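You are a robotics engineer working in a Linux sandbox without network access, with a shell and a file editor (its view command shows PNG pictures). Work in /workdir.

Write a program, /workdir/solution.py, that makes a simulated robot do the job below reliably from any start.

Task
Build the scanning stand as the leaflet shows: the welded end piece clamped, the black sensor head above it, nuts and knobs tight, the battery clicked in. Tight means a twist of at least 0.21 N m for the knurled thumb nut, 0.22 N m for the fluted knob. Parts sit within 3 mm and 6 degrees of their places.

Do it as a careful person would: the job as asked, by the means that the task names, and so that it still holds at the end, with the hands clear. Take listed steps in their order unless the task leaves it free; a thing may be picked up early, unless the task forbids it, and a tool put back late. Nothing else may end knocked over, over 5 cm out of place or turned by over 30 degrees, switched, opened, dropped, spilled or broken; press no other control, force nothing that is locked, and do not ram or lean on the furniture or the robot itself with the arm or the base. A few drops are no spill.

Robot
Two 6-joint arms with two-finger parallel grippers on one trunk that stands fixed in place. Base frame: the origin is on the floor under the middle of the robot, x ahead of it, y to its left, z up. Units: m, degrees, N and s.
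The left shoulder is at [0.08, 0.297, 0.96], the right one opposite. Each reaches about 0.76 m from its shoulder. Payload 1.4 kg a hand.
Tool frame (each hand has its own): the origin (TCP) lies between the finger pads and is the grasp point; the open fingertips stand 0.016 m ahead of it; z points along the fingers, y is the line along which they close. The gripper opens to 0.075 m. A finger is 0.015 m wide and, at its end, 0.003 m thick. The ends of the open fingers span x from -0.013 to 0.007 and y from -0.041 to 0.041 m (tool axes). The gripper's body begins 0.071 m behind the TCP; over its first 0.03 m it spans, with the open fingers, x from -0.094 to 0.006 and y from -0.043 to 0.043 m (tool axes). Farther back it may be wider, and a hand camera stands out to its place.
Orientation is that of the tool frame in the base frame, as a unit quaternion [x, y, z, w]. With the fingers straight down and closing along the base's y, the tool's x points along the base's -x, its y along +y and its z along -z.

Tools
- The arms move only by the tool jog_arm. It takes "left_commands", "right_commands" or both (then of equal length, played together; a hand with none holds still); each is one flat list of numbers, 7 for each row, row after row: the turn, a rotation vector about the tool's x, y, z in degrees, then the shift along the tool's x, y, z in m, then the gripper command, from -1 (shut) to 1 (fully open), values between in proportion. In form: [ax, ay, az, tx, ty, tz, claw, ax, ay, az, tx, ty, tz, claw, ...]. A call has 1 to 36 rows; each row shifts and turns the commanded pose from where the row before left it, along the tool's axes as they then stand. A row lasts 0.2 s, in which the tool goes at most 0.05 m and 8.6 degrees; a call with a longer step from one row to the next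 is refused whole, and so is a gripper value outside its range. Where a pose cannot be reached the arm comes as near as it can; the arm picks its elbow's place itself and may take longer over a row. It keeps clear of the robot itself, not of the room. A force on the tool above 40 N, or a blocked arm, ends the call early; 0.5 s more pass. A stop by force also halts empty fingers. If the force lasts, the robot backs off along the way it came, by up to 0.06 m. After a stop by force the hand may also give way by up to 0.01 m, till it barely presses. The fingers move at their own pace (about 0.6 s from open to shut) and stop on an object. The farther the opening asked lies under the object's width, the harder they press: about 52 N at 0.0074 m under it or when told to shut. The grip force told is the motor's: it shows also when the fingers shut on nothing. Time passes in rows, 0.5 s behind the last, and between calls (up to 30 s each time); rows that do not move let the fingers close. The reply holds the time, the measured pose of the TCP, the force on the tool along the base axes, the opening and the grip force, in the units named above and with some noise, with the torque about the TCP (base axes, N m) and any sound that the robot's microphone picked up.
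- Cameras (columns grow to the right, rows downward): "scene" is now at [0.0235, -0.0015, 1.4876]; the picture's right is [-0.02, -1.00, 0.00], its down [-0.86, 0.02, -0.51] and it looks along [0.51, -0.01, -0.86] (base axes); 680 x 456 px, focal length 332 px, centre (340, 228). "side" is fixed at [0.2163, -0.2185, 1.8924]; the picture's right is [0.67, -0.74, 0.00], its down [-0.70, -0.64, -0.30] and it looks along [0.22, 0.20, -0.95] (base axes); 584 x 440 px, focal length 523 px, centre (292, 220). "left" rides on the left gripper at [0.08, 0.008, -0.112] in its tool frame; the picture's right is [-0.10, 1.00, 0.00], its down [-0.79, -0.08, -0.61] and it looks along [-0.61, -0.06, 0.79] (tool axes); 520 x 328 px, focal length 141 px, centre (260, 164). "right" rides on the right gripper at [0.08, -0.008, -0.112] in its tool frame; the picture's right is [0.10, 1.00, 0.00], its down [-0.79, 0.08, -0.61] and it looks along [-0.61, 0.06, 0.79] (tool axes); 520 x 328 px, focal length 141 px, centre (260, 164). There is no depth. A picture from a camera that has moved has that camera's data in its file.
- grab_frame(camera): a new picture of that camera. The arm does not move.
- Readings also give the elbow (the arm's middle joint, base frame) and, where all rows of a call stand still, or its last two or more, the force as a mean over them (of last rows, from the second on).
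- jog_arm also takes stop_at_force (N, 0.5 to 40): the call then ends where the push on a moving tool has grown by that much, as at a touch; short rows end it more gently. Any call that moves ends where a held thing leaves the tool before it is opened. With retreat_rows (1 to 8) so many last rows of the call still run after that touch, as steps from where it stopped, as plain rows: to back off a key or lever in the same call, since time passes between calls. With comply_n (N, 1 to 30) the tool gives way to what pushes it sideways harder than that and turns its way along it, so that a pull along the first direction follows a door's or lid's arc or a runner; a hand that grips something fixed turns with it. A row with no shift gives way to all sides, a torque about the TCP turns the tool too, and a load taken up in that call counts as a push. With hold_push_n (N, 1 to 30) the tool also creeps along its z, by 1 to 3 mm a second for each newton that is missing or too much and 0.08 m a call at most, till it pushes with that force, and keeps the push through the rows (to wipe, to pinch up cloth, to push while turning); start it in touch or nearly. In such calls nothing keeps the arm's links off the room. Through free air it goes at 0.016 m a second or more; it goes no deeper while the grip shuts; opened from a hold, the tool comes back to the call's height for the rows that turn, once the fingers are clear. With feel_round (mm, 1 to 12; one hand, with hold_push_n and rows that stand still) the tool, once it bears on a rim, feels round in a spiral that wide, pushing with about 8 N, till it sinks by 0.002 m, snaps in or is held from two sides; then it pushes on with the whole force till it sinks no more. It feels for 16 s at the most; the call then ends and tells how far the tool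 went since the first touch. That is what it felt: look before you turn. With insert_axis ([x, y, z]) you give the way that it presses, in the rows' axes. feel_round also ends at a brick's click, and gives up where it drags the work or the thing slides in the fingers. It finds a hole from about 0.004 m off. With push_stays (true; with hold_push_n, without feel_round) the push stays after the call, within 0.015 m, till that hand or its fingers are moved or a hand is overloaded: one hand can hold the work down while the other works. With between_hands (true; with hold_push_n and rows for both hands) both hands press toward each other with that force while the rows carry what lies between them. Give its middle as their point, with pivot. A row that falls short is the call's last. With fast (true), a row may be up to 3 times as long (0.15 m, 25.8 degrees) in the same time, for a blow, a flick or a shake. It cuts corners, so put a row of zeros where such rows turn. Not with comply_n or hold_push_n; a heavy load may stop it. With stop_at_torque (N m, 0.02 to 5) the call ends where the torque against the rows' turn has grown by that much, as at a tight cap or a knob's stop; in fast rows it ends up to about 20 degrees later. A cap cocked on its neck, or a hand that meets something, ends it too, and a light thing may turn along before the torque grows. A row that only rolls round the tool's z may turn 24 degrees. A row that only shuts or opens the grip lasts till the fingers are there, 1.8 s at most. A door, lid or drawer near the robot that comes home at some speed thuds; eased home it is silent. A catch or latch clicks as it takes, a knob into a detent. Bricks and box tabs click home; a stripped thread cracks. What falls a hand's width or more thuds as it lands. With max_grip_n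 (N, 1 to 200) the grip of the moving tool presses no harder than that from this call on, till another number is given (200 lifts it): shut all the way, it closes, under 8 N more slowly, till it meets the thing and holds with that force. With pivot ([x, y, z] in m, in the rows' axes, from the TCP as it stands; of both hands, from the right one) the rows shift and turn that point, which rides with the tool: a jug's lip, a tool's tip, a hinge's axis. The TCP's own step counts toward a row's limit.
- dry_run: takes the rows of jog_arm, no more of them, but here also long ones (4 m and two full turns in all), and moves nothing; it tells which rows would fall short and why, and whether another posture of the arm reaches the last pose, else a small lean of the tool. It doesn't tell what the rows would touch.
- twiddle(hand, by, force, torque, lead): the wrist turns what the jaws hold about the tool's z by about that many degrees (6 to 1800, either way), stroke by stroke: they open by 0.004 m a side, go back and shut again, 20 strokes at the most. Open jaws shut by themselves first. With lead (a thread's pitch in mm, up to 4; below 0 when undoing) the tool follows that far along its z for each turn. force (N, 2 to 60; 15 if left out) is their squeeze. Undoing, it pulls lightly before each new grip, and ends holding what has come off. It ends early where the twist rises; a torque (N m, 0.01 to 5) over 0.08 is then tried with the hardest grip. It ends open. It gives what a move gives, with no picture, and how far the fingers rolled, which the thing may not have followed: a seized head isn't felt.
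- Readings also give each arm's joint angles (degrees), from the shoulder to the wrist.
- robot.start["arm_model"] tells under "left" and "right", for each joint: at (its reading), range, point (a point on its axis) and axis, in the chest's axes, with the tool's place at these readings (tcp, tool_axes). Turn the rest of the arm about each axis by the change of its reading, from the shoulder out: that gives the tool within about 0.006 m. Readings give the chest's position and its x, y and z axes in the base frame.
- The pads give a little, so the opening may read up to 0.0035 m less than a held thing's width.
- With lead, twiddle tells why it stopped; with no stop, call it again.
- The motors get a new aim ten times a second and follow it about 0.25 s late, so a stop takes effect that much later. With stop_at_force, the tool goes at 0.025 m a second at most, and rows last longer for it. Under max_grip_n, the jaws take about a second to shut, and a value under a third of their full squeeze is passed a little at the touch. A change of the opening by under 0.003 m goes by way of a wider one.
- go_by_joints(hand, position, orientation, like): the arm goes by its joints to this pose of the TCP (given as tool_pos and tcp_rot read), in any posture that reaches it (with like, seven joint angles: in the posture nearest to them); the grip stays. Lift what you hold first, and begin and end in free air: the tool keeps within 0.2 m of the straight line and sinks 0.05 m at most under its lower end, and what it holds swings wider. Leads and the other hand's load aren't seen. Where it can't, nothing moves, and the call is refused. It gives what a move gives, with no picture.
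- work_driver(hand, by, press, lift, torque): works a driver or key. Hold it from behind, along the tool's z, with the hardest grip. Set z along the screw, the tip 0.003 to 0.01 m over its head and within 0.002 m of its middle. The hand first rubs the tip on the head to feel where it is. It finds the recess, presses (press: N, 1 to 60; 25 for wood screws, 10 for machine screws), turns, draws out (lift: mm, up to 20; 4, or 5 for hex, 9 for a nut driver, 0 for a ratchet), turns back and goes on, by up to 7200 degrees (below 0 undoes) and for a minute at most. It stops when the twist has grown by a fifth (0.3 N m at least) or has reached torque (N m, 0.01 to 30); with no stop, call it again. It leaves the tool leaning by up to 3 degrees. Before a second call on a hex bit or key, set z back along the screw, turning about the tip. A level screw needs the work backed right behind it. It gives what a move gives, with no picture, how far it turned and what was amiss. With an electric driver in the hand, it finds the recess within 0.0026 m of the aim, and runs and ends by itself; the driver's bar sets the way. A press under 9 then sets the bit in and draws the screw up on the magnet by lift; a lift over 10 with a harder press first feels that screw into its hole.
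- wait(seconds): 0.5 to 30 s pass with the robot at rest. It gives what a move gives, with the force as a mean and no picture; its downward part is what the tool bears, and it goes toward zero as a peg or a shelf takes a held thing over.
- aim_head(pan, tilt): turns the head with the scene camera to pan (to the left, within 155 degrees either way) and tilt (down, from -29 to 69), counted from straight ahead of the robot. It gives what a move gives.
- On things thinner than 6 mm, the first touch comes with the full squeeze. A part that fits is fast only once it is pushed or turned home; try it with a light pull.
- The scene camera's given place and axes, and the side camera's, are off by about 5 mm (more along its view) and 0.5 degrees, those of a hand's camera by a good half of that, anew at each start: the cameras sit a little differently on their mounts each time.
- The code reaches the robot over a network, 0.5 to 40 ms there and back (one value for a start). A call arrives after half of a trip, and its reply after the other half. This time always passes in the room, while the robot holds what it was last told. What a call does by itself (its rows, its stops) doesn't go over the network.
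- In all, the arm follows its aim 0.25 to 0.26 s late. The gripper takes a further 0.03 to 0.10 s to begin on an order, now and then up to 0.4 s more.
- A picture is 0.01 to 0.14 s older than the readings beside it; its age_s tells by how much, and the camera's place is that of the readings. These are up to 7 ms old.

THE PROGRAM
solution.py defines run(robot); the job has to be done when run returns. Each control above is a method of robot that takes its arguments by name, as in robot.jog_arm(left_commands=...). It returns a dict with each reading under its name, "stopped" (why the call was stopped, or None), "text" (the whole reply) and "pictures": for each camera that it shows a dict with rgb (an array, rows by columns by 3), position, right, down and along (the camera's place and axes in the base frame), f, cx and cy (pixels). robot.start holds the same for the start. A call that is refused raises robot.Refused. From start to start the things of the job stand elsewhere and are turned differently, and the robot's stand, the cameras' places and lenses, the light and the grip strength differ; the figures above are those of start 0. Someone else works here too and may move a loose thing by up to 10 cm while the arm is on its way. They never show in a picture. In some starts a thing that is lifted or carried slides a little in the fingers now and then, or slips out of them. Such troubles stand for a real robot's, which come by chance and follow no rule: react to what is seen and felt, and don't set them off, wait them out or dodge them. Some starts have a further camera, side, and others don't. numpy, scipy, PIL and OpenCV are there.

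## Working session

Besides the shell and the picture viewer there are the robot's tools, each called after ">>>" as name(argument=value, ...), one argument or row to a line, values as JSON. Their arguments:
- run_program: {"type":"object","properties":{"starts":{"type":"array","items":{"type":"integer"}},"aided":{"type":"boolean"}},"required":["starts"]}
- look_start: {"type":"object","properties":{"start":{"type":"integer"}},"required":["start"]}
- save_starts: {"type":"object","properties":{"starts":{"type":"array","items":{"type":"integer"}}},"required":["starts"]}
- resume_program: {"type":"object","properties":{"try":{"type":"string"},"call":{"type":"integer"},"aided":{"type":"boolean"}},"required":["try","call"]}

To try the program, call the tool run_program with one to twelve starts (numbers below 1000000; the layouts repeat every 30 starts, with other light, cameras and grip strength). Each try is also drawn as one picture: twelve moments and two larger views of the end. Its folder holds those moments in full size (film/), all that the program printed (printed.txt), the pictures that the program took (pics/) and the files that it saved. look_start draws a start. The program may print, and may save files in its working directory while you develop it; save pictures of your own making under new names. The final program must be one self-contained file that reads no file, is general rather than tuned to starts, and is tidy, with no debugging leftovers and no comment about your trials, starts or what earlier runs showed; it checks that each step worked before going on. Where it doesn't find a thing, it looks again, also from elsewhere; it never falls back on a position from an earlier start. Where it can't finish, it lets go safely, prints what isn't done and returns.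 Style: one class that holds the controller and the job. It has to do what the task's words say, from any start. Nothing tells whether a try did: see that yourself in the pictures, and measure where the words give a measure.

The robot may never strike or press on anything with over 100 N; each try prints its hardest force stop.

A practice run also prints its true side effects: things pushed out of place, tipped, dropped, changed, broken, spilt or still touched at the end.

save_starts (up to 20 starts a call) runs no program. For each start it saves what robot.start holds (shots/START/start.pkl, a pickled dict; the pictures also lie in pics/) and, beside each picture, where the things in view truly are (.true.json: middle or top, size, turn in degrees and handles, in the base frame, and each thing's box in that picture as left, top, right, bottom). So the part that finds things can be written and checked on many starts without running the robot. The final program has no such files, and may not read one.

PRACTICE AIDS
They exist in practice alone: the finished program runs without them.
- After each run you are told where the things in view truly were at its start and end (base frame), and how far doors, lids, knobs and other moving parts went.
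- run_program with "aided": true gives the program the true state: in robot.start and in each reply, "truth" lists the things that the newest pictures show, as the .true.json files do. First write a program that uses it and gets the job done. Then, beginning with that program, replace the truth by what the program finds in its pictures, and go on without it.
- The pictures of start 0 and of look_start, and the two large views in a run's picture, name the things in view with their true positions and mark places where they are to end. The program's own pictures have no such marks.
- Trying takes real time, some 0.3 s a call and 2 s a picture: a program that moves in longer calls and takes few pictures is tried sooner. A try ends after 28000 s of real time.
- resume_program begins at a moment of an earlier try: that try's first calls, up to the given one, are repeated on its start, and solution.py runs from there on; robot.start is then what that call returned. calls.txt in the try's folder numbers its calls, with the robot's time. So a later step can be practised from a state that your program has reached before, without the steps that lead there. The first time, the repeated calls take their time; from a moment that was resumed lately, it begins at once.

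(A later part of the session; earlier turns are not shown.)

View /workdir/v/a.png

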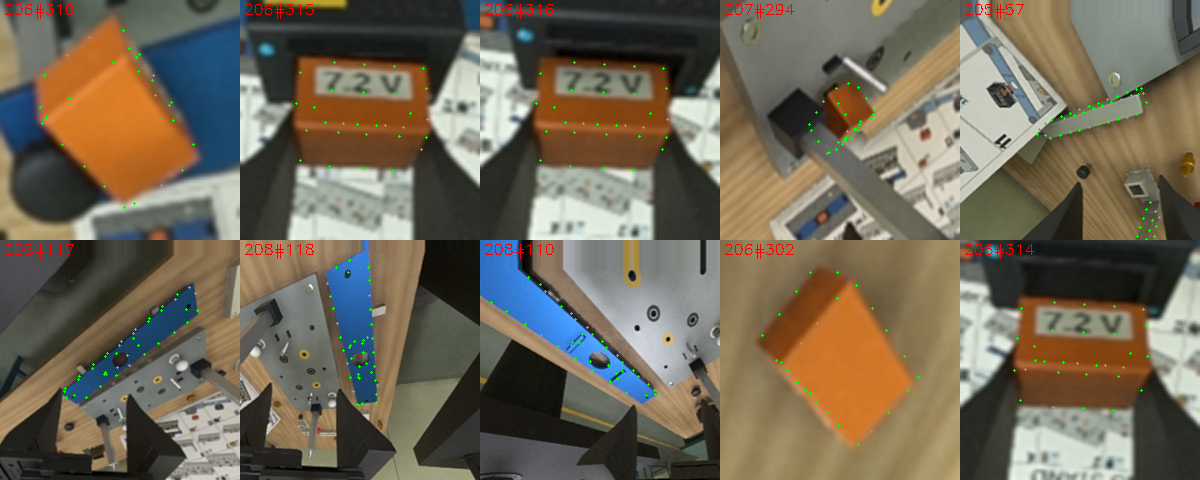

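```bash
cd /workdir/dev; wc -l p*.py; cat p81_find.py
```

```text
    94 p10_geom.py
    93 p20_shapes.py
   214 p30_vision.py
   206 p40_arm.py
   215 p50_parts.py
   339 p60_spot.py
   259 p70_motion.py
   121 p80_calib.py
   208 p81_find.py
   107 p82_plan.py
   157 p83_handle.py
   110 p84_insert.py
    73 p85_screw.py
   240 p86_fetch.py
    97 p87_job.py
    11 pl.py
  2544 total
    # --------------------------------------------------- finding parts

    def shots(self, views, without=None):
        """Each view with its colour evidence and with what may hide a part in it."""
        known = self.fixtures[3:] + [(part.kind.shape, part.pose) for part in self.parts
                                     if part is not without]
        shots = []
        for view in views:
            screens = self.fixtures[1:3] + known + view.robot
            if view.colours is None:
                view.colours = colour_maps(view, screens)
            shots.append((view, evidence(view, known), screens))
        return shots

    def lacking(self, name):
        return len(KINDS[name].seats) - sum(part.name == name for part in self.parts)

    def spot(self, views, centre, reach, wanted, least=LIKELY):
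        """Adds the parts of the wanted kinds that show within reach of the centre."""
        def add(name, score, frame):
            self.enlist(Record(name=name, kind=KINDS[name], pose=frame, seat=None, berthed=False),
                        score + 0.5 * len(views))

        for frame in POST_RACK if 'square post' in wanted else ():
            vacant = all(apart(part.pose[:3, 3], frame[:3, 3]) > 0.015 for part in self.parts)
            if vacant and apart(frame[:3, 3], centre) < reach:
                score, frame = settled(self.shots(views), KINDS['square post'], frame)
                if score > 0.2:
                    add('square post', score + 1, frame)
        for names in SEARCH_ORDER:
            names = [name for name in names
                     if name in wanted and (self.lacking(name) or name != 'square post')]
            shots, found, taken = names and self.shots(views), [], []
            for name in names:
                kind = KINDS[name]
                for blob in blobs(*shots[0], kind, centre, reach)[:len(kind.seats) * 5 - 2]:
                    score, frame = best_pose(shots, kind, *blob)
                    size = cover(views[0], [(kind.shape, frame)], kind.colour).sum() + 1
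                    if score > least:
                        found.append((score + 0.3 * np.log(size), score, frame, name))
            for _, score, frame, name in sorted(found, key=lambda one: -one[0]):
                body = [(KINDS[name].shape, frame)]
                mask = cover(views[0], body)
                if (mask & cover(views[0], taken)).sum() < 0.35 * mask.sum():
                    add(name, score, frame)
                    taken += body

    def loose(self, name=None):
        return [part for part in self.parts if part.seat is None and name in (None, part.name)
                and not any(part is arm.part for arm in self.arms)]

    def enlist(self, part, score):
        """Adds a part; if that makes one too many of its kind, the least sure one goes."""
        part.score = score
        self.parts.append(part)
        if self.lacking(part.name) < 0:
            self.drop_from_list(min(self.loose(part.name), key=lambda one: one.score))

    def drop_from_list(self, part):
        self.parts = [other for other in self.parts if other is not part]

    def lose(self, part, how):
        """Notes that a part has to be looked for anew, and ends the step under way."""
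        self.drop_from_list(part)
        self.lost.setdefault(part.name, part)
        raise LookupError(f'the {part.name} {how}')

    def shows(self, views, part):
        """How much the views look like the part where it is thought to be."""
        return settled(self.shots(views, part), part.kind, part.pose)[0]

    def renew(self, views, centre, reach):
        """Finds the loose parts round this point afresh; hidden ones are kept as they were."""
        stale = [part for part in self.loose() if apart(middle_of(part), centre) < reach
                 and (part.kind.shape is not BRIDGE or self.shows(views, part) < LIKELY)]
        for part in stale:
            self.drop_from_list(part)
        colours = [KINDS[name].colour for name in KINDS if self.lacking(name)]
        self.spot(views, centre, reach + 0.02,
                  [name for name in KINDS
                   if self.lacking(name) or self.loose(name) and KINDS[name].colour in colours])
        for part in stale:
            alone = all(apart(middle_of(part), middle_of(other)) > 0.02 for other in self.loose())
            if alone and self.lacking(part.name) and self.shows(views, part) > -0.35:
                part.score = 0
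                self.parts.append(part)

    def measure(self, views, part):
        """Fits a part closely, and lets it lean or stand higher if the views ask for that."""
        shots, kind, middle = self.shots(views, part), part.kind, middle_of(part)
        steps = np.arange(-2, 5) * 0.005 if kind.shape.radius > 0.1 else (0,)
        starts = [*pose(np.outer(steps, unit(views[0].pose[:3, 3] - middle))),
                  about(middle, spin(Z, 180))]
        score, part.pose = max((settled(shots, kind, start @ part.pose, tip=0.3)
                                for start in starts), key=lambda one: one[0])
        free_score, free = settled(shots, kind, part.pose, tip=15, rise=10 * MM)
        free_score, free = settled(shots, kind, free, tip=15, rise=10 * MM)
        if free_score > score and (angle(free[:3, 2], part.pose[:3, 2]) > 4 or len(steps) > 1):
            part.pose = free

    def take_turn(self, arm):
        """Gets the other arm out of this one's way."""
        for other in self.arms:
            if other is not arm:
                self.park(other)

    def close_views(self, point, size, without=None):
        """Two pictures of a place, from unlike sides, by the nearer hand."""
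        arm = min(self.arms, key=lambda one: apart(one.foot[:3, 3], point))
        self.take_turn(arm)
        arm.opening, views = WIDE_OPEN, []
        tools = np.vstack([self.viewpoints(arm, point, near + size, near + size + 0.08,
                                           without=without) for near in (0.13, 0.21, 0.29)])
        if not len(tools):
            raise LookupError('no hand can look there')
        eyes = apply(tools, EYE) - point
        cost = (np.abs(angle(eyes, Z) - 33) / 20 + np.linalg.norm(eyes, axis=1) * 12
                + np.abs(posture(arm, tools) - arm.posture).max(1) / 150)
        for _ in range(2):
            best = np.argmin(cost)
            self.travel(arm, tools[best])
            views.append(self.look(arm))
            cost += 3 * ramp(angle(eyes, eyes[best]), 50, 0)
        return views

    def follow_up(self, hint, view):
        """Takes a close look at what may be a part in this view, and keeps it if it is one."""
        self.parts.append(hint)
        try:
            self.inspect(hint, view)
        except LookupError:
            self.drop_from_list(hint)

    def survey(self, name):
        """Looks for a missing part with the head, then with the hands where least has been seen."""
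        spots = corners_of(np.arange(-0.21, 0.36, 0.02), np.arange(-0.6, 0.61, 0.02), (0.02,))
        spots[:, 2] += ground_height(spots)
        spots = spots[on_table(spots, 0)
                      & ~hidden(self.scene_pose[:3, 3], spots, self.fixtures[3:], 0)]
        doubt, missing = np.ones(len(spots)), self.lacking(name)
        last_seen = [self.lost[name]] if name in self.lost else []
        for part in last_seen:
            doubt[apart(spots, middle_of(part)) < 0.12] = 6
        views, centre, reach, followed = [self.overview()], 0.1 * X, 0.64, []
        if self.before:
            views[0].same = unchanged(views[0], self.before)
        for _ in range(16):
            for view in views:
                known = len(self.parts)
                self.spot([view], centre, reach, [name], least=0.25)
                self.parts, hints = self.parts[:known], self.parts[known:] + last_seen
                for hint in sorted(hints, key=lambda one: not one.berthed):
                    if self.lacking(name) == missing and all(
                            apart(middle_of(hint), one) > 0.025 for one in followed):
                        followed.append(middle_of(hint))
                        self.follow_up(hint, None if hint.berthed else view)
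                if self.lacking(name) < missing:
                    return
                doubt[in_picture(view, project(view, spots)[0]) & (apart(spots, centre) < reach)
                      & ~hidden(view.pose[:3, 3], spots, self.bodies(alone=True) + view.robot,
                                0.004)] *= 0.15
            centre = spots[np.argmax((apart(spots[:, None], spots) < 0.08) @ doubt)]
            doubt[apart(spots, centre) < 0.08] *= 0.3
            views, reach = [], 0.2
            with suppress(LookupError):
                views = self.close_views(centre, 0.06)
        raise LookupError(f'a {name} is nowhere to be seen')

    def guesses(self, views, part, hinted_by):
        """Likenesses and poses of a part near its last place, as found afresh in these views."""
        middle = middle_of(part)
        self.renew(views, middle, 0.06)
        if self.lacking(part.name):
            self.spot(views[::-1], middle, 0.05, [part.name], least=0.5)
        fresh = min((one for one in self.loose(part.name) if apart(middle_of(one), middle) < 0.04),
                    key=lambda one: apart(middle_of(one), middle), default=None)
        self.drop_from_list(fresh)
        shots, kind = self.shots(views), part.kind
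        guesses = [settled(shots, kind, fresh.pose)] if fresh else []
        if fresh and kind.round and abs(fresh.pose[2, 2]) < 0.9:
            turns = about(apply(fresh.pose, kind.patch), spin(Z, np.arange(0, 360, 30)))
            guesses += [settled(shots, kind, turn @ fresh.pose, 8, 3 * MM) for turn in turns]
        if hinted_by and part.name in self.lost:
            frame = propped_pose(self.shots([hinted_by]) + shots, kind, middle,
                                 self.bodies(alone=True))[1]
            score, frame = settled(shots, kind, frame)
            guesses += [(score - 0.15, frame)] * int(score > 0.85)
        return guesses

    def inspect(self, part, hinted_by=None):
        """The part as it shows now, from close by, where it was last seen."""
        views = self.close_views(middle_of(part) + 0.01 * Z, part.kind.shape.radius, part)
        score, frame = settled(self.shots(views, part), part.kind, part.pose)
        if not part.berthed or score < 0.45:
            self.drop_from_list(part)
            guesses = self.guesses(views, part, hinted_by) + [(score, frame)] * int(score > 0.55)
            guesses = [one for one in guesses
                       if not clashes(part.kind.shape, one[1], self.bodies(alone=True))]
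            if not guesses:
                self.lose(part, 'is not where it was')
            score, frame = likeliest(self.shots(views), part.kind, guesses)
            part.berthed = False
            self.enlist(part, score + 1)
        part.pose = frame
        self.measure(views, part)
        if not self.lacking(part.name):
            self.lost.pop(part.name, None)
        return part
```

```bash
cd /workdir/dev; cat p87_job.py; cat e16.py; cat build.sh
```

```text
    # -------------------------------------------------------- building

    def let_go(self, arm):
        """Lowers the held part till it touches something, and opens the fingers."""
        drop = apply(arm.part.pose, arm.part.kind.shape.points)[:, 2].min()
        with suppress(*self.mishaps):
            self.glide(arm, shifted(arm.tool, -drop * Z), free=False, stop_at_force=8)
        if arm.part:
            self.release(arm)

    def recover(self):
        """After a mishap: frees the fingers, draws the hands up and puts down what they hold."""
        for arm in self.arms:
            for _ in range(3):
                with suppress(*self.mishaps):
                    if not arm.part and arm.opening < arm.gap + 0.002:
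                        self.open_to(arm, arm.gap + 0.012, max_grip_n=200)
                    if arm.tool[2, 3] < self.parking(arm)[2, 3] - 0.01:
                        self.lift(arm, 0.03, step=0.006, free=False)
                if not arm.part:
                    break
                with suppress(*self.mishaps):
                    self.put_down(arm)
            if arm.part:
                with suppress(*self.mishaps):
                    self.let_go(arm)

    def persist(self, step, *details, tries=14):
        """Does a step, and again after each mishap; tells whether it came off."""
        for _ in range(tries):
            try:
                step(*details)
                return True
            except self.mishaps as mishap:
                print(f'Mishap: {mishap}.')
                self.recover()
        return False

    def lay_out(self, name):
        """Finds all parts of a kind, and fetches those that the growing stand would shut in."""
        for _ in range(10):
            if self.lacking(name):
                self.survey(name)
            elif part := next((one for one in self.loose(name) if self.threatened(one)), None):
                self.fetch(self.inspect(part))
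            else:
                return

    def fit_part(self, name, number):
        """Brings a part into its seat, by as many moves as that takes, and makes it fast.

        A grey part that falls on the grey plate shows only against a picture taken before.
        """
        kind = KINDS[name]
        seat = self.carrier @ kind.seats[number]
        goal = Record(pose=shifted(seat, kind.thread * Z), depth=kind.depth, seat=number, cost=0)
        near = seat[:3, 3]
        for _ in range(15):
            for part in self.parts:
                if (part.name, part.seat) == (name, number):
                    return self.screw(part, seat) if kind.thread else None
            if self.lacking(name):
                self.survey(name)
                continue
            self.before = self.overview() if kind.colour in GREYS else None
            part = self.inspect(min(self.loose(name), key=lambda one: apart(middle_of(one), near)))
            move = self.plan(part, goal)
            if move:
                self.pick(part, move)
                self.place(move)
            else:
                self.fetch(part)
            near = middle_of(part)
        raise RuntimeError(f'the {name} cannot be brought to its seat')

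    def prepare(self):
        self.find_bench()
        self.spot([self.overview()], 0.1 * X, 0.64, KINDS)

    def build(self):
        """Does the whole job, and prints what is left undone."""
        steps = [(name, number) for name in KINDS for number in range(len(KINDS[name].seats))]
        if self.persist(self.prepare) and all(self.persist(self.calibrate, arm)
                                              for arm in self.arms):
            for name in KINDS:
                self.persist(self.lay_out, name, tries=3)
            while steps and self.persist(self.fit_part, *steps[0]):
                steps.pop(0)
        for arm in self.arms:
            self.persist(self.park, arm, tries=3)
        for name, number in steps:
            print(f'Not done: {name} {number + 1} is not fitted.')


def run(robot):
    StandBuilder(robot).build()
class Over(BaseException): pass
class Clumsy(Dbg):
    todo=0; luck=None
    def follow(s,arm,path,free=True,**o):
        if Clumsy.todo and arm.part and free and sys._getframe(1).f_code.co_name=='travel':
            Clumsy.todo=0; f=Clumsy.luck.uniform(.15,1); Dbg.follow(s,arm,path[:int(f*len(path))+1])
            log('DROP',arm.part.name,round(f,2),middle_of(arm.part)*1e3); s.open_to(arm,arm.gap+.008); s.open_to(arm,0)
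            path=path[int(f*len(path)):]
        return Dbg.follow(s,arm,path,free,**o)
def run(robot):
    global BENCH,sys
    import sys
    P=[t['centre'] for t in robot.start.get('truth') or [] if t['name']=='square post']
    BENCH=np.array([round(P[0][0]-.595,2)+.482,round(min(p[1] for p in P)-.286,2),.74]); log('bench',BENCH*1e3)
    Clumsy.luck=R=np.random.default_rng(int(robot.start['pictures']['scene']['rgb'].sum()))
    s=Clumsy(robot); N=list(KINDS); end=[0]
    def capped(*a):
        if s.robot.t>end[0]: raise Over
        s.checkpoint(); s.fit_part(*a)
    try:
        s.prepare(); [s.calibrate(a) for a in s.arms]
        names=N[:5] if R.random()<SHARE else N[5:]
        for n in names: s.persist(s.lay_out,n,tries=2)
        for n in names:
            for i in range(len(KINDS[n].seats)):
                Clumsy.todo=R.random()<CHANCE[N.index(n)]; end[0]=s.robot.t+600; t=s.robot.t; d=Clumsy.todo
                try: ok=s.persist(capped,n,i,tries=5)
                except Over: ok=False
                log('STEP',n,i,'drop' if d else '','ok' if ok else 'FAILED',round(s.robot.t-t))
                if not ok or s.robot.t>CAP: return
        log('END',s.robot.t)
    except Exception: log(traceback.format_exc())
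CAP=3000; SHARE=.4; CHANCE=[.3,.4,.6,1,.7,.7,.9,.5,.7,.5,.8]
cd /workdir/dev; if [ -z "$1" ]; then cat p[0-9]*.py > ../solution.py; else cat p[0-9]*.py dbg.py "$@" > ../solution.py; fi; python3 -m py_compile ../solution.py
```

```bash
cd /workdir/dev; cat p50_parts.py; sed -n '/^def detail/,/^def best_pose/p' p60_spot.py
```

```text
# ------------------------------------------------------------------- kit
# The bench's axes have their origin on the table top under the middle of the base plate.

DECK = 22
BLACK_RINGS = [(27, -50), (27, 50), (-27, 0)]
YELLOW_RINGS = [(-27, -50), (-27, 50)]
WHITE_RINGS = [(62, -100), (-62, 100)]
SPARE_HOLES = [(62, 0), (-62, 0), (62, 100), (-62, -100)]
SCREWS = [(x, y) for x in (-76, 76) for y in (-156, 156)]
UNEVEN = np.array([(*at, 0) for at in BLACK_RINGS + YELLOW_RINGS + WHITE_RINGS + SPARE_HOLES
                   + SCREWS]) * MM

STUDS = joined(*[lathed((3.8, DECK), (3.8, 64), y=84 * s) for s in SIDES])
PLATE_TOP = joined(box(176, 336, DECK - 1, DECK))
PLATE = joined(
    box(180, 340, 0.5, DECK, step=3),
    *[circle(11.45, DECK, *at) for at in BLACK_RINGS + YELLOW_RINGS + WHITE_RINGS],
    *[circle(5.1, DECK, *at) for at in YELLOW_RINGS + WHITE_RINGS + SPARE_HOLES],
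    *[painted('black', box(31.2, 31.2, DECK, 52, y=148 * s), window(18.5, 18.5, 52, y=148 * s),
              *[box(3.8, 13.3, DECK, 29.5, x, 103 * s) for x in (13.8, -13.8)]) for s in SIDES],
    STUDS)
TABLE = joined(box(712, 1280, -40, 0, x=124, step=99))
LEAFLET = joined(box(2, 420, 0, 297, x=1, step=3))
LEAFLET_FOOT = joined(moved(box(195, 435, 0, 2, x=97, step=99), spin(Y, -30)))
RACKS = joined(
    box(88.5, 184, 0, 20, -121, 310, step=3),
    box(95, 12, 0, 16.5, 7.5, 371.5), box(95, 12, 0, 16.5, 7.5, 392),
    box(38, 102, 0, 4, 113, 318), *[box(28.5, 28.5, 4, 27, 113, 318 + 32 * s) for s in SIDES],
    box(12, 180, 0, 4, -156), *[box(70, 12, 0, 14, -156, 90 * s) for s in SIDES])
BRIDGE = painted('blue', box(324, 56, 0, 8, step=3), circle(18, 8),
                 *[joined(box(4.2, 40, 8, 16, 44 * s), circle(4.3, 8, 148 * s)) for s in SIDES])
POST_RACK = pose([(113 * MM, (318 + 32 * s) * MM, 4 * MM) for s in SIDES])
BRIDGE_RACK = pose((-156 * MM, 0, 14 * MM), 90 * Z)

# What has the colour of a part on the bridge, the plate and the racks without being one.
BRIDGE_MARKS = joined(box(93, 40, 8, 16),
                      *[lathed((5, 7), (5, 8), x=148 * s) for s in SIDES])
DARK_MARKS = joined(
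    *[lathed((11.5, DECK - 1), (11.5, DECK), x=x, y=y) for x, y in BLACK_RINGS],
    *[lathed((5.5, DECK - 1), (5.5, DECK), x=x, y=y)
      for x, y in YELLOW_RINGS + WHITE_RINGS + SPARE_HOLES + SCREWS
      + [(x, y) for x in (-145, -97) for y in (239, 287, 335, 383)]],
    *[piece for s in SIDES for piece in (box(31.5, 31.5, DECK, 52, y=148 * s),
                                         box(32, 13.5, DECK, 29.5, y=103 * s))],
    box(95, 9, 0, 16.5, 7.5, 382))
YELLOW_MARKS, WHITE_MARKS = (
    joined(*[lathed((11.5, DECK - 1), (11.5, DECK), x=x, y=y) for x, y in rings])
    for rings in (YELLOW_RINGS, WHITE_RINGS))
MARKS = {'black': [DARK_MARKS], 'olive': [DARK_MARKS], 'brass': [YELLOW_MARKS],
         'orange': [YELLOW_MARKS], 'white': [WHITE_MARKS]}
GREYS = ('white', 'steel', 'olive')


def grips(height, width, ways=(0,), xs=(0,), y=0, bite=8, cost=0.0, tilts=range(-63, 73, 9)):
    """Grips at these points of a part, which the fingertips pass by the bite.

    The hand leans by each of the tilts toward each of the ways.
    """
    return [Record(width=width * MM, cost=cost, point=np.array([x, y, height]) * MM, firm=True,
                   tool=pose(np.array([x, y, height]) * MM, way * Z) @ spin(Y, 180 - tilt)
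                   @ pose((MM, 0, (bite - 16) * MM)))
            for x in xs for way in ways for tilt in tilts]


def either(*tilts):
    return np.outer(SIDES, tilts).ravel()


def peg_grips(width):
    """Grips on a peg that stands, lies, or stands on its head."""
    return (grips(25, width, bite=6.5)
            + grips(23, width, bite=2, cost=0.3, tilts=either(36, 45, 54))
            + grips(21, width, bite=4.5, cost=0.3, tilts=(-105, -90, -75, 75, 90, 105, 180))
            + grips(6, 10, bite=2, cost=0.5, tilts=either(120, 126, 135))
            + grips(4, 10, bite=2, cost=1, tilts=either(75, 90)))


def skin_of(shape, step=1.2 * MM):
    """Points all over the surface of a shape."""
    low, high = shape.points.min(0), shape.points.max(0)
    points = corners_of(*[np.arange(a + 1e-4, b, step) for a, b in zip(low, high)])
    outside = np.min([(points @ one.planes[:, :3].T + one.planes[:, 3]).max(1)
                      for one in shape.solids], 0)
    return np.r_[points[(outside < 0) & (outside > -step)], shape.edges[:, :3]]


def pinch(skin, tool):
    """The grip, if any, that the fingers get on this surface; a skewed one only does to drag."""
    points = apply(inverse(tool), skin)
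    least = np.interp(-points[:, 2], -FINGER[:, 0] * MM, FINGER[:, 1] * MM)
    inside = np.min([points[:, 0] - least, 6.5 * MM - points[:, 0], 0.016 - points[:, 2]], 0)
    inner, outer = points[inside > 2.5 * MM], points[inside > -MM]
    if len(inner) < 10:
        return None
    ends = np.array([inner[s * inner[:, 1] > (s * inner[:, 1]).max() - MM].mean(0) for s in SIDES])
    width, middle, span = np.ptp(outer[:, 1]), ends.mean(0), np.ptp(inner[:, 1])
    if not 0.01 < width < min(0.062, span + 1.5 * MM) or angle(ends[0] - ends[1], Y) > 25:
        return None
    near = points[np.linalg.norm((points - middle)[:, ::2], axis=1) < 0.012]
    rocked = unit(Y + np.array([lean * axis for lean in (0.14, 0.4) for axis in (X, -X, Z, -Z)]))
    skewed = np.ptp(near @ rocked.T, axis=0).min() < np.ptp(near[:, 1]) - 0.8 * MM
    return Record(width=width, point=apply(tool, middle), tool=tool @ pose(middle[1] * Y),
                  cost=1.3 + 2 * skewed + (width - span) / MM + abs(middle[2] - 0.005) / 0.01,
                  firm=not skewed)


def entry(depth, lean=0, tip=(0, 0, 0), ways=range(0, 360, 30), thread=0):
    """How a part enters its seat: its tip meets the mouth at this depth above its end place.

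    It is stroked over the mouth along one of the ways, leaning so that its low edge catches:
    forward for a peg, backward for a hole.
    """
    return Record(depth=depth * MM, lean=lean, tip=np.array(tip) * MM, thread=thread * MM,
                  ways=spin(Z, np.array(ways))[:, :3, 0])


def kind(shape, folds, weight, seats, entry, grips, rests=(0 * Y,)):
    """A sort of part.

    It looks alike so many times in a turn, and comes to rest tipped by the given rotation vectors.
    """
    tipped = pose(turn=rests)
    grips = [grip for grip in grips
             for balls in [hand_balls(0, round(grip.width / MM) + 8)]
             if room(apply(grip.tool, balls[:, :3]), balls[:, 3], [(shape, ORIGIN)]) > 0]
    coloured = [one for one in shape.solids if one.colour]
    patch = np.average([one.middle for one in coloured], 0, [one.half.prod() for one in coloured])
    return Record(shape=shape, twins=spin(Z, np.arange(folds) * 360 / folds), round=folds == ROUND,
                  colour=coloured[0].colour, patch=patch, grips=grips,
                  rests=shifted(tipped, -apply(tipped, shape.points).min(1) * Z), weight=weight,
                  seats=[pose(np.array(seat[:3]) * MM, seat[3] * Z) for seat in seats],
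                  **vars(entry))


ROUND = 24
PEG_FOOT = DECK - 14
STEM = lathed((4.8, 0), (4.8, 14))
BOTH_WAYS, ACROSS, DIAGONALS = (0, 180), (90, 270), (45, 135, 225, 315)
FROM_BELOW = (-144, -135, -126, 126, 135, 144, 180)
PEGS = ('rest button', 'locating pin', 'reference target')
CARRIERS = ('sensor bridge', 'black sensor head')

# The parts in the leaflet's order.
KINDS = {
    'rest button': kind(
        joined(STEM, painted('black', lathed((9.85, 14.2), (9.85, 27.8)))),
        ROUND, 0.4, [(*at, PEG_FOOT, 0) for at in BLACK_RINGS], entry(14, 9),
        peg_grips(20), (0 * Y, 90 * Y, 70 * Y, 180 * Y)),
    'locating pin': kind(
        painted('brass', STEM, lathed((7.9, 14.2), (7.9, 27.6)),
                lathed((3.9, 27.6), (3.9, 34), (1.8, 41))),
        ROUND, 0.4, [(*at, PEG_FOOT, 0) for at in YELLOW_RINGS], entry(14, 9),
        peg_grips(16), (0 * Y, 90 * Y)),
    'welded end piece': kind(
        painted('olive', box(130, 80, 0, 2.8), *[circle(4.4, 2.8, 50 * s, -27) for s in SIDES],
                box(56, 45, 2.8, 42.6, y=9.5), window(50, 39, 42.6, y=9.5)),
        1, 4.2, [(0, 0, 36, -90)], entry(13, tip=(0, -27, 0)),
        grips(28, 45, BOTH_WAYS, y=9.5, bite=12) + grips(28, 56, ACROSS, y=9.5, bite=12, cost=0.5)),
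    'strap clamp': kind(
        painted('red', box(10, 22, 0, 16.8, x=-22), circle(4.5, 27, -3),
                solid(np.r_[corners_of((-27, 16), (-11, 11), (16.8, 27)),
                            corners_of((27,), (-8.9, 8.9), (16.8, 22.5))])),
        1, 1, [(0, -81, DECK, 90), (0, 81, DECK, -90)], entry(25, -8, (-3, 0, 17)),
        grips(22, 22, BOTH_WAYS, (-8,)) + grips(25, 22, BOTH_WAYS, (-8,), bite=6, cost=0.3)
        + grips(20, 54, ACROSS, bite=2, cost=2.5, tilts=either(39, 45, 51, 57, 75, 90, 105))
        + grips(8, 10, ACROSS, (-22,), bite=2, cost=1, tilts=either(123, 129, 135, 141, 165)),
        (21 * Y, 0 * Y, 90 * X, -90 * X, 180 * X)),
    'knurled thumb nut': kind(
        painted('brass', lathed((10.5, 0), (10.5, 5.3)), lathed((13.7, 5.3), (13.7, 16)),
                circle(4.15, 16), circle(4.15, 0, normal=-Z)),
        ROUND, 0.6, [(0, -84, 49, 0), (0, 84, 49, 0)], entry(7.5, -8, thread=7.5),
        grips(11, 27) + grips(11, 27, bite=5, cost=0.3)
        + grips(9, 27, bite=2, cost=1, tilts=FROM_BELOW), (0 * Y, 90 * Y, 180 * Y)),
    'reference target': kind(
        joined(STEM, lathed((4.2, 26), (4.2, 34)),
               painted('white', lathed((7.8, 14.3), (7.8, 26)), ball(12, 44))),
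        ROUND, 0.4, [(*at, PEG_FOOT, 0) for at in WHITE_RINGS], entry(14, 9),
        grips(44, 24, tilts=range(-135, 136, 9)), (0 * Y, 81 * Y, 48 * Y)),
    'square post': kind(
        joined(painted('steel', box(18, 18, 0, 152)), lathed((3.8, 152), (3.8, 173))),
        4, 1.5, [(0, -148, DECK, 0), (0, 148, DECK, 0)], entry(30, 5, ways=DIAGONALS),
        grips(135, 18, bite=16) + grips(100, 18, bite=16)
        + grips(90, 18, bite=2, cost=2.5, tilts=either(45, 54, 63, 75, 90, 105)),
        (0 * Y, 90 * Y)),
    'sensor bridge': kind(
        BRIDGE, 2, 3.7, [(0, 0, 174, 90)], entry(21, -8, ways=ACROSS),
        grips(4, 56, bite=12) + grips(6, 56, bite=5, cost=1)
        + grips(4, 56, xs=(-25, 25), bite=12, cost=3)
        + grips(15, 4, (90,), (-44, 44), bite=1.5, cost=3.5)),
    'fluted knob': kind(
        painted('black', lathed((8.4, 0), (8.4, 7.7)), circle(4.2, 0, normal=-Z),
                lathed((16.5, 7.7), (16.5, 18), (11.5, 20.2), (3, 22))),
        ROUND, 0.3, [(0, -148, 182, 0), (0, 148, 182, 0)], entry(6, -8, thread=7),
        grips(13, 33, bite=9) + grips(13, 33, bite=5, cost=0.3)
        + grips(12, 33, bite=3, cost=1, tilts=FROM_BELOW), (0 * Y, 90 * Y, 38 * Y, 180 * Y)),
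    'black sensor head': kind(
        joined(lathed((15, 0), (15, 22)), box(80, 49.5, 22, 31),
               painted('black', box(78, 49, 31, 73), box(51.2, 38.7, 73, 80.5),
                       window(45.2, 33, 80.5))),
        2, 3, [(0, 0, 160, 90)], entry(22),
        grips(55, 50, bite=14) + grips(65, 50, bite=9, cost=0.5)
        + grips(62, 50, xs=(-20, 20), bite=14, cost=2) + grips(82, 51, (90,), bite=4, cost=4)
        + grips(48, 50, xs=(-15, 15), cost=1, tilts=either(90, 117, 135))
        + grips(77, 51, (90,), bite=3, cost=4, tilts=either(45, 60, 75)),
        (0 * Y, 90 * Y, 90 * X, 180 * X)),
    'battery': kind(
        joined(painted('orange', box(43.6, 31.3, 0.5, 27.5)),
               *[box(32, 0.2, 12, 24, y=15.7 * s) for s in SIDES]),
        2, 0.6, [(0, 0, 234.5, 90)], entry(6, 5, ways=DIAGONALS),
        grips(21, 32, bite=10) + grips(21, 44, (90,), bite=10) + grips(22, 32, cost=0.3)
        + grips(22, 44, (90,), cost=0.3) + grips(14, 32, cost=1, tilts=(-90, 90))
        + grips(11, 44, (90,), cost=1, tilts=(-90, 90, *FROM_BELOW)),
        (0 * Y, 90 * X, 90 * Y, 180 * X)),
}

def detail(shots, kind, frame):
    """How much edge and bare stem the part explains at this pose; it tells like poses apart."""
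    total, body = 0.0, [(kind.shape, frame)]
    for view, maps, screens in shots if len(shots) > 1 else ():
        places, tangents = outline(view, kind.shape, frame, screens, 2000)
        if len(places):
            size = 4 * kind.shape.radius * view.focal / project(view, apply(frame, kind.patch))[1]
            total += (edge_support(view, frame, places, tangents) - 0.1) * len(places) / size
        if kind.round and frame[2, 2] < 0.9:
            stem = maps['steel'][cover(view, body) > cover(view, body, kind.colour)]
            unseen = hidden(view.pose[:3, 3], apply(frame, kind.shape.marks), screens, 0).mean()
            total += 0.6 * np.sum((stem > 0.5) - 0.5) / (len(stem) + 5) - unseen / 2
    return total / len(shots)


def likeliest(shots, kind, guesses):
    """The best of these (likeness, pose) guesses; in doubt, the part is upright."""
    return max(guesses, key=lambda one: one[0] + detail(shots, kind, one[1]) + 0.12 * one[1][2, 2])


def best_pose(shots, kind, pixel, level):
```

```bash
cd /workdir/dev; cat p82_plan.py p83_handle.py
```

```text
    # -------------------------------------------------------- planning

    def pose_costs(self, arm, tools, width, lift, bodies, fussy=0):
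        """How awkward it is to grip at each of these tool poses and to come and go from above."""
        costs = np.full(len(tools), np.inf)
        postures = posture(arm, np.array([shifted(tools, up * Z)
                                          for up in (0, 6 * MM, lift / 2, lift)]))
        within = leeway(arm, postures).min(0) > 0
        if within.any():
            postures = postures[:, within]
            free = arm_room(arm, postures, width + 10 * MM, bodies, enough=0.016)
            cost = (3 * ramp(free[1:].min(0), 0.016, 0) ** 3
                    + 2 * ramp(leeway(arm, postures).min(0), 15, 0) ** 2
                    + (2 + 6 * fussy ** 3) * ramp(postures[..., 2].min(0) - STRAIGHT, 45, 5) ** 2)
            costs[within] = np.where(free.min(0) > 0.8 * MM, cost, np.inf)
        return costs

    def grip_costs(self, arm, part, frame, grips, fussy=1):
        """For each grip on the part at this pose, the least cost and the tool's pose for it."""
        bodies, lift = self.bodies(arm, part, alone=True), part.kind.depth + 0.01
        tools = frame @ part.kind.twins @ np.array([grip.tool for grip in grips])[:, None]
        costs = np.zeros(tools.shape[:2]) + [[grip.cost] for grip in grips]
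        for width in {grip.width for grip in grips}:
            alike = [grip.width == width for grip in grips]
            costs[alike] += self.pose_costs(arm, tools[alike].reshape(-1, 4, 4), width, lift,
                                            bodies, fussy).reshape(sum(alike), -1)
        sight = angle(apply(tools, EYE) - frame[:3, 3], Z)
        costs += fussy * ((sight - 35) / 45) ** 2 + (angle(tools[..., :3, 2], -Z) / 70) ** 2
        return costs.min(1), tools[np.arange(len(grips)), costs.argmin(1)]

    def stations(self, part, rests, count=9):
        """Free poses, on the table or the plate, in which the part can rest for a new grip."""
        shape, bodies = part.kind.shape, self.bodies(None, part, alone=True)
        spots = corners_of(np.arange(-0.185, 0.2, 0.015), np.arange(-0.54, 0.55, 0.015), (0,))
        spots += self.chance.uniform(-0.007, 0.007, 3)
        spots[:, 2] = ground_height(spots)
        free, stations = np.zeros(len(spots)), []
        for level in (0, DECK * MM):
            on = np.isclose(spots[:, 2], level)
            free[on] = room(spots[on, None] + np.outer((0.004, 0.025, 0.05), Z), 0,
                            higher_than(level, bodies), 0.12)
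        merit = (np.minimum(free, shape.radius + 0.025) - 0.05 * apart(spots, -0.08 * X)
                 + self.chance.uniform(0, 0.002, len(spots)))
        rims = spots[:, None] + rim(20, 0, count=8) * MM
        merit[(np.ptp(ground_height(rims), axis=1) > 0) | ~on_table(spots, -0.04)] = -1
        for _ in range(count):
            spot = spots[np.argmax(merit)]
            merit[apart(spots, spot) < 0.075] = -1
            frames = shifted(np.array([frame for frame, _ in rest_poses(part.kind, rests, 22.5)]),
                             spot)
            points = apply(frames, shape.points)
            feet = points[..., 2] < spot[2] + MM
            tall = points[..., 2].max(1) > 0.1
            borne = (np.isclose(ground_height(points), spot[2]) & on_table(points, -0.012)
                     & (apart(points[..., None, :], UNEVEN).min(-1) > 0.008))
            spare = room(apply(frames, shape.marks), 0, higher_than(spot[2], bodies))
            costs = 1 - 30 * spare + 2 * (frames[:, 2, 2] < 0.9) + 5 * tall
            new = np.abs(points - apply(part.pose, shape.points)).max((1, 2)) > 0.015
            firm = (borne | ~feet).all(1) & (spare > 0.008) & new & (~tall | on_table(spot, -0.12))
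            stations += [Record(pose=frame, depth=0, seat=None, cost=cost)
                         for frame, cost in zip(frames[firm], costs[firm])]
        return stations

    def holders(self, part):
        """Empty holes of the plate, or the rack, in which the part can wait for a new grip."""
        frames, depth = [], part.kind.depth
        if part.name in PEGS:
            frames = pose(np.c_[SPARE_HOLES, [PEG_FOOT] * 4] * MM)
        elif part.name == 'square post':
            frames = part.kind.seats
        elif part.name == 'sensor bridge':
            frames, depth = [BRIDGE_RACK], 0
        return [Record(pose=frame, depth=depth, seat=None, cost=0) for frame in frames
                if all(apart(other.pose[:3, 3], frame[:3, 3]) > 0.02 for other in self.parts)]

    def move(self, arm, part, grip, target):
        """The move of a part to a target with this grip, with the part's pose at both ends."""
        start, end = (self.grip_costs(arm, part, frame, [grip], fussy)[1][0]
                      @ inverse(grip.tool) for frame, fussy in ((part.pose, 0.5), (target.pose, 1)))
        return Record(arm=arm, grip=grip, start=start, end=end, depth=target.depth,
                      seat=target.seat)

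    def plan(self, part, goal):
        """The first move on the cheapest way of a part to its goal, with new grips in between."""
        kind, targets = part.kind, [Record(pose=part.pose, cost=0)]
        costs = [np.where([slippery(part, grip) for grip in kind.grips], np.inf,
                          [self.grip_costs(arm, part, part.pose, kind.grips, 0.5)[0]
                           for arm in self.arms])]
        stages = ((lambda: [goal], 2.2 * MOVE_COST),
                  (lambda: self.holders(part) or self.stations(part, kind.rests[:1]),
                   6 * MOVE_COST),
                  (lambda: self.stations(part, kind.rests[:2]), np.inf),
                  (lambda: self.stations(part, kind.rests), np.inf))
        for more, enough in stages if np.min(costs) < np.inf else ():
            targets += more()
            costs += [[self.grip_costs(arm, part, one.pose, kind.grips)[0] for arm in self.arms]
                      for one in targets[len(costs):]]
            table = np.array(costs)
            moves = np.array([(table + row).min((1, 2)) + MOVE_COST + one.cost
                              for row, one in zip(table, targets)])
            total, then = dijkstra(moves, indices=1, return_predecessors=True)
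            if total[0] < enough:
                arm, grip = np.unravel_index((table[0] + table[then[0]]).argmin(), table.shape[1:])
                return self.move(self.arms[arm], part, kind.grips[grip], targets[then[0]])
        return None


    # -------------------------------------------------------- handling

    def approach(self, arm, tool, within=0.8 * MM):
        """Glides to a pose, and makes up for what friction leaves undone."""
        outward = 0.004 * unit((tool - arm.foot)[:3, 3] * (1, 1, 0))
        tool = self.stretched(arm, shifted(tool, -outward), outward)
        for _ in range(3):
            self.glide(arm, tool)
            if np.linalg.norm(arm.tool[:3, 3] - tool[:3, 3]) < within:
                break

    def track(self, arm, part):
        """Looks whether a part is still where it was, and refines its pose."""
        (view, maps, screens), = self.shots([self.look(arm)], part)
        turn = 0.01 if part.kind.round and abs(part.pose[2, 2]) > 0.95 else 2
        best = fit([(view, screens)], part.kind.shape, part.pose,
                   np.diag([2 * MM, 2 * MM, MM, 0.3, 0.3, turn]), (5, 4, 3, 2, 2, 2))
        if best.count <= 30 or likeness(view, maps, part.kind, best.pose, screens)[0] >= 0:
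            part.pose = best.pose
        elif not hidden(view.pose[:3, 3], middle_of(part)[None], self.fixtures[3:], 0.012)[0]:
            self.lose(part, 'has been moved')

    def grasp(self, part, move):
        arm, grip, part.pose = move.arm, move.grip, move.start
        self.take_turn(arm)
        tool, bodies = part.pose @ grip.tool, self.bodies(arm, part)
        out = way_out(part, grip)
        hover = self.stretched(arm, tool, max(top_of(part) + 0.022 - tool[2, 3], 0.025) * out)
        way = posture(arm, between(tool, hover, (0, 0.5, 1)))
        arm.opening = max((min(grip.width + more * MM, WIDE_OPEN) for more in (24, 17, 10)),
                          key=lambda gap: arm_room(arm, way, gap, bodies, enough=0.005).min() // MM)
        self.travel(arm, hover)
        for short in (0.008 if grip.firm else 0.025, 0):
            self.track(arm, part)
            self.approach(arm, shifted(part.pose @ grip.tool, short * out),
                          1.5 * MM + short * grip.firm)
        opening = arm.opening
        self.open_to(arm, 0, max_grip_n=5 if slippery(part, grip) else 200)
        if arm.gap > grip.width + 0.004:
            self.open_to(arm, opening)
            self.approach(arm, shifted(arm.tool, 0.003 * Z))
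            self.open_to(arm, 0)
        if abs(arm.gap - grip.width + MM) > 0.005:
            self.lose(part, 'is not between the fingers')
        hold = inverse(arm.tool) @ part.pose
        point, across = apply(hold, grip.point), hold[:3, :3] @ grip.tool[:3, 1]
        centring = pose(-point[1] * Y, unit(np.cross(across, Y)) * angle(across, Y))
        arm.part, arm.hold, arm.grip = part, about(point, centring) @ hold, grip

    def pick(self, part, move):
        """Takes a part up, and once more as far as it has slid in the fingers."""
        self.grasp(part, move)
        clear = middle_of(part)[2] + part.kind.depth + 0.01
        for _ in range(2):
            if middle_of(part)[2] < clear - 0.007:
                self.lift(move.arm, clear - middle_of(part)[2], step=0.008)
                self.check_hold(move.arm)

    def check_hold(self, arm, slack=1.0):
        """Looks how the part sits in the fingers; its distance from the camera does not show."""
        part, view = arm.part, self.look(arm)
        axes, freedom = arm.tool[:3, :3], np.zeros((6, 5))
        turns = axes * (0.6, 2.0, 0.01 if part.kind.round else 0.5)
        lever = middle_of(part) - apply(part.pose, arm.grip.point)
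        freedom[:3, 0] = unit(np.cross(axes[:, 1], middle_of(part) - view.pose[:3, 3])) * 1.5 * MM
        freedom[:3, 1] = axes[:, 1] * 0.5 * MM
        freedom[:, 2:] = np.r_[np.cross(np.radians(turns.T), lever).T, turns]
        down, fits = unit(axes[:, 1] * axes[2, 1] - Z), []
        shape, screens = part.kind.shape, view.robot + self.bodies(arm)[1:]
        most = 0.06 if part.name == 'square post' else 0.32 * shape.radius
        for slide in np.arange(0, np.clip(top_of(part) + 0.016 - arm.tool[2, 3], MM, most), 0.003):
            one = fit([(view, screens)], shape, shifted(part.pose, slide * down), freedom * slack,
                      (5, 4, 3, 2, 2, 2))
            edges = outline(view, shape, one.pose, screens)
            support = edge_support(view, one.pose, *edges) if len(edges[0]) else 0
            fits.append((one.count * (one.found + support - 1) - slack * one.amounts @ one.amounts
                         - 8 * (slide > 0), one))
        best = max(fits, key=lambda one: one[0])[1]
        arm.hold = inverse(arm.tool) @ best.pose
        self.locate(arm)
        return best

    def carry(self, arm, frame, height, **options):
        """Glides the held part to this height over a pose."""
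        self.glide(arm, shifted(frame, height * Z) @ inverse(arm.hold), step=0.004, **options)

    def lay_down(self, arm, goal):
        self.carry(arm, goal, 0.005)
        self.carry(arm, goal, 0, free=False)
        self.bear(arm, shifted(goal, offset(arm.part, goal)), -1.5 * Z)
        if offset(arm.part, goal)[2] > 0.009:
            raise RuntimeError(f'the {arm.part.name} cannot be set down here')

    def place(self, move):
        """Ends a move; a part that slips out at its goal is looked for there first."""
        arm, part = move.arm, move.arm.part
        tool = move.end @ inverse(arm.hold)
        self.travel(arm, self.stretched(arm, tool, (move.depth + 0.012) * Z))
        self.check_hold(arm)
        try:
            (self.insert if move.depth else self.lay_down)(arm, move.end)
            self.release(arm)
        finally:
            if not arm.part:
                self.drop_from_list(part)
                self.parts.append(part)
                part.pose, part.berthed = move.end, move.depth > 0
        if move.seat is not None:
            self.confirm(arm, part)
            part.seat = move.seat

    def sitting(self, views, part):
        """The part's measured pose if the views show it where it is meant to be, else None."""
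        shots = self.shots(views, part)
        best = fit([shot[::2] for shot in shots], part.kind.shape, part.pose,
                   np.diag([1.5 * MM, 1.5 * MM, 3 * MM, 2, 2, 0.01 if part.kind.round else 2]),
                   (5, 4, 3, 2, 2, 2))
        score = np.mean([likeness(view, maps, part.kind, best.pose, screens)[0]
                         for view, maps, screens in shots])
        near = (np.linalg.norm(apply(best.pose, part.kind.shape.middle) - middle_of(part)) < 0.004
                and np.linalg.norm(turn_between(part.pose, best.pose)) < 5.5)
        return best.pose if near and score > 0.1 else None

    def confirm(self, arm, part):
        """Looks whether a part sits in its seat; one that carries others is measured for them."""
        if part.name == 'battery' and self.clicked:
            return
        plain = part.name not in CARRIERS and not part.kind.thread
        if plain and self.sitting([self.look(arm)], part) is not None:
            return
        seen = self.sitting(self.close_views(middle_of(part), part.kind.shape.radius, part), part)
        if seen is None:
            raise RuntimeError(f'the {part.name} does not sit in its place')
        if part.name in CARRIERS:
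            level = pose((seen - part.pose)[:3, 3] * (1, 1, 0), turn_between(part.pose, seen) * Z)
            change = about(part.pose[:3, 3], level)
            part.pose, self.carrier = change @ part.pose, change @ self.carrier

    def release(self, arm):
        part = arm.part
        self.bear(arm, part.pose, 0 * Z)
        arm.part = None
        self.open_to(arm, arm.gap + 0.012)
        clear = np.clip(top_of(part) + 0.022 - arm.tool[2, 3], 0.02, 0.1)
        self.glide(arm, self.stretched(arm, arm.tool, clear * way_out(part, arm.grip)))

    def put_down(self, arm, targets=None):
        """Sets the held part down at the handiest of these places, or of all free ones."""
        part = arm.part
        self.check_hold(arm)
        targets = targets or self.holders(part) + self.stations(part, part.kind.rests[:2])
        grip = Record(**{**vars(arm.grip), 'tool': inverse(arm.hold)})
        costs = [self.grip_costs(arm, part, one.pose, [grip])[0][0] + one.cost
                 + self.chance.uniform(0, 2) for one in targets]
        self.place(self.move(arm, part, grip, targets[np.argmin(costs)]))
```

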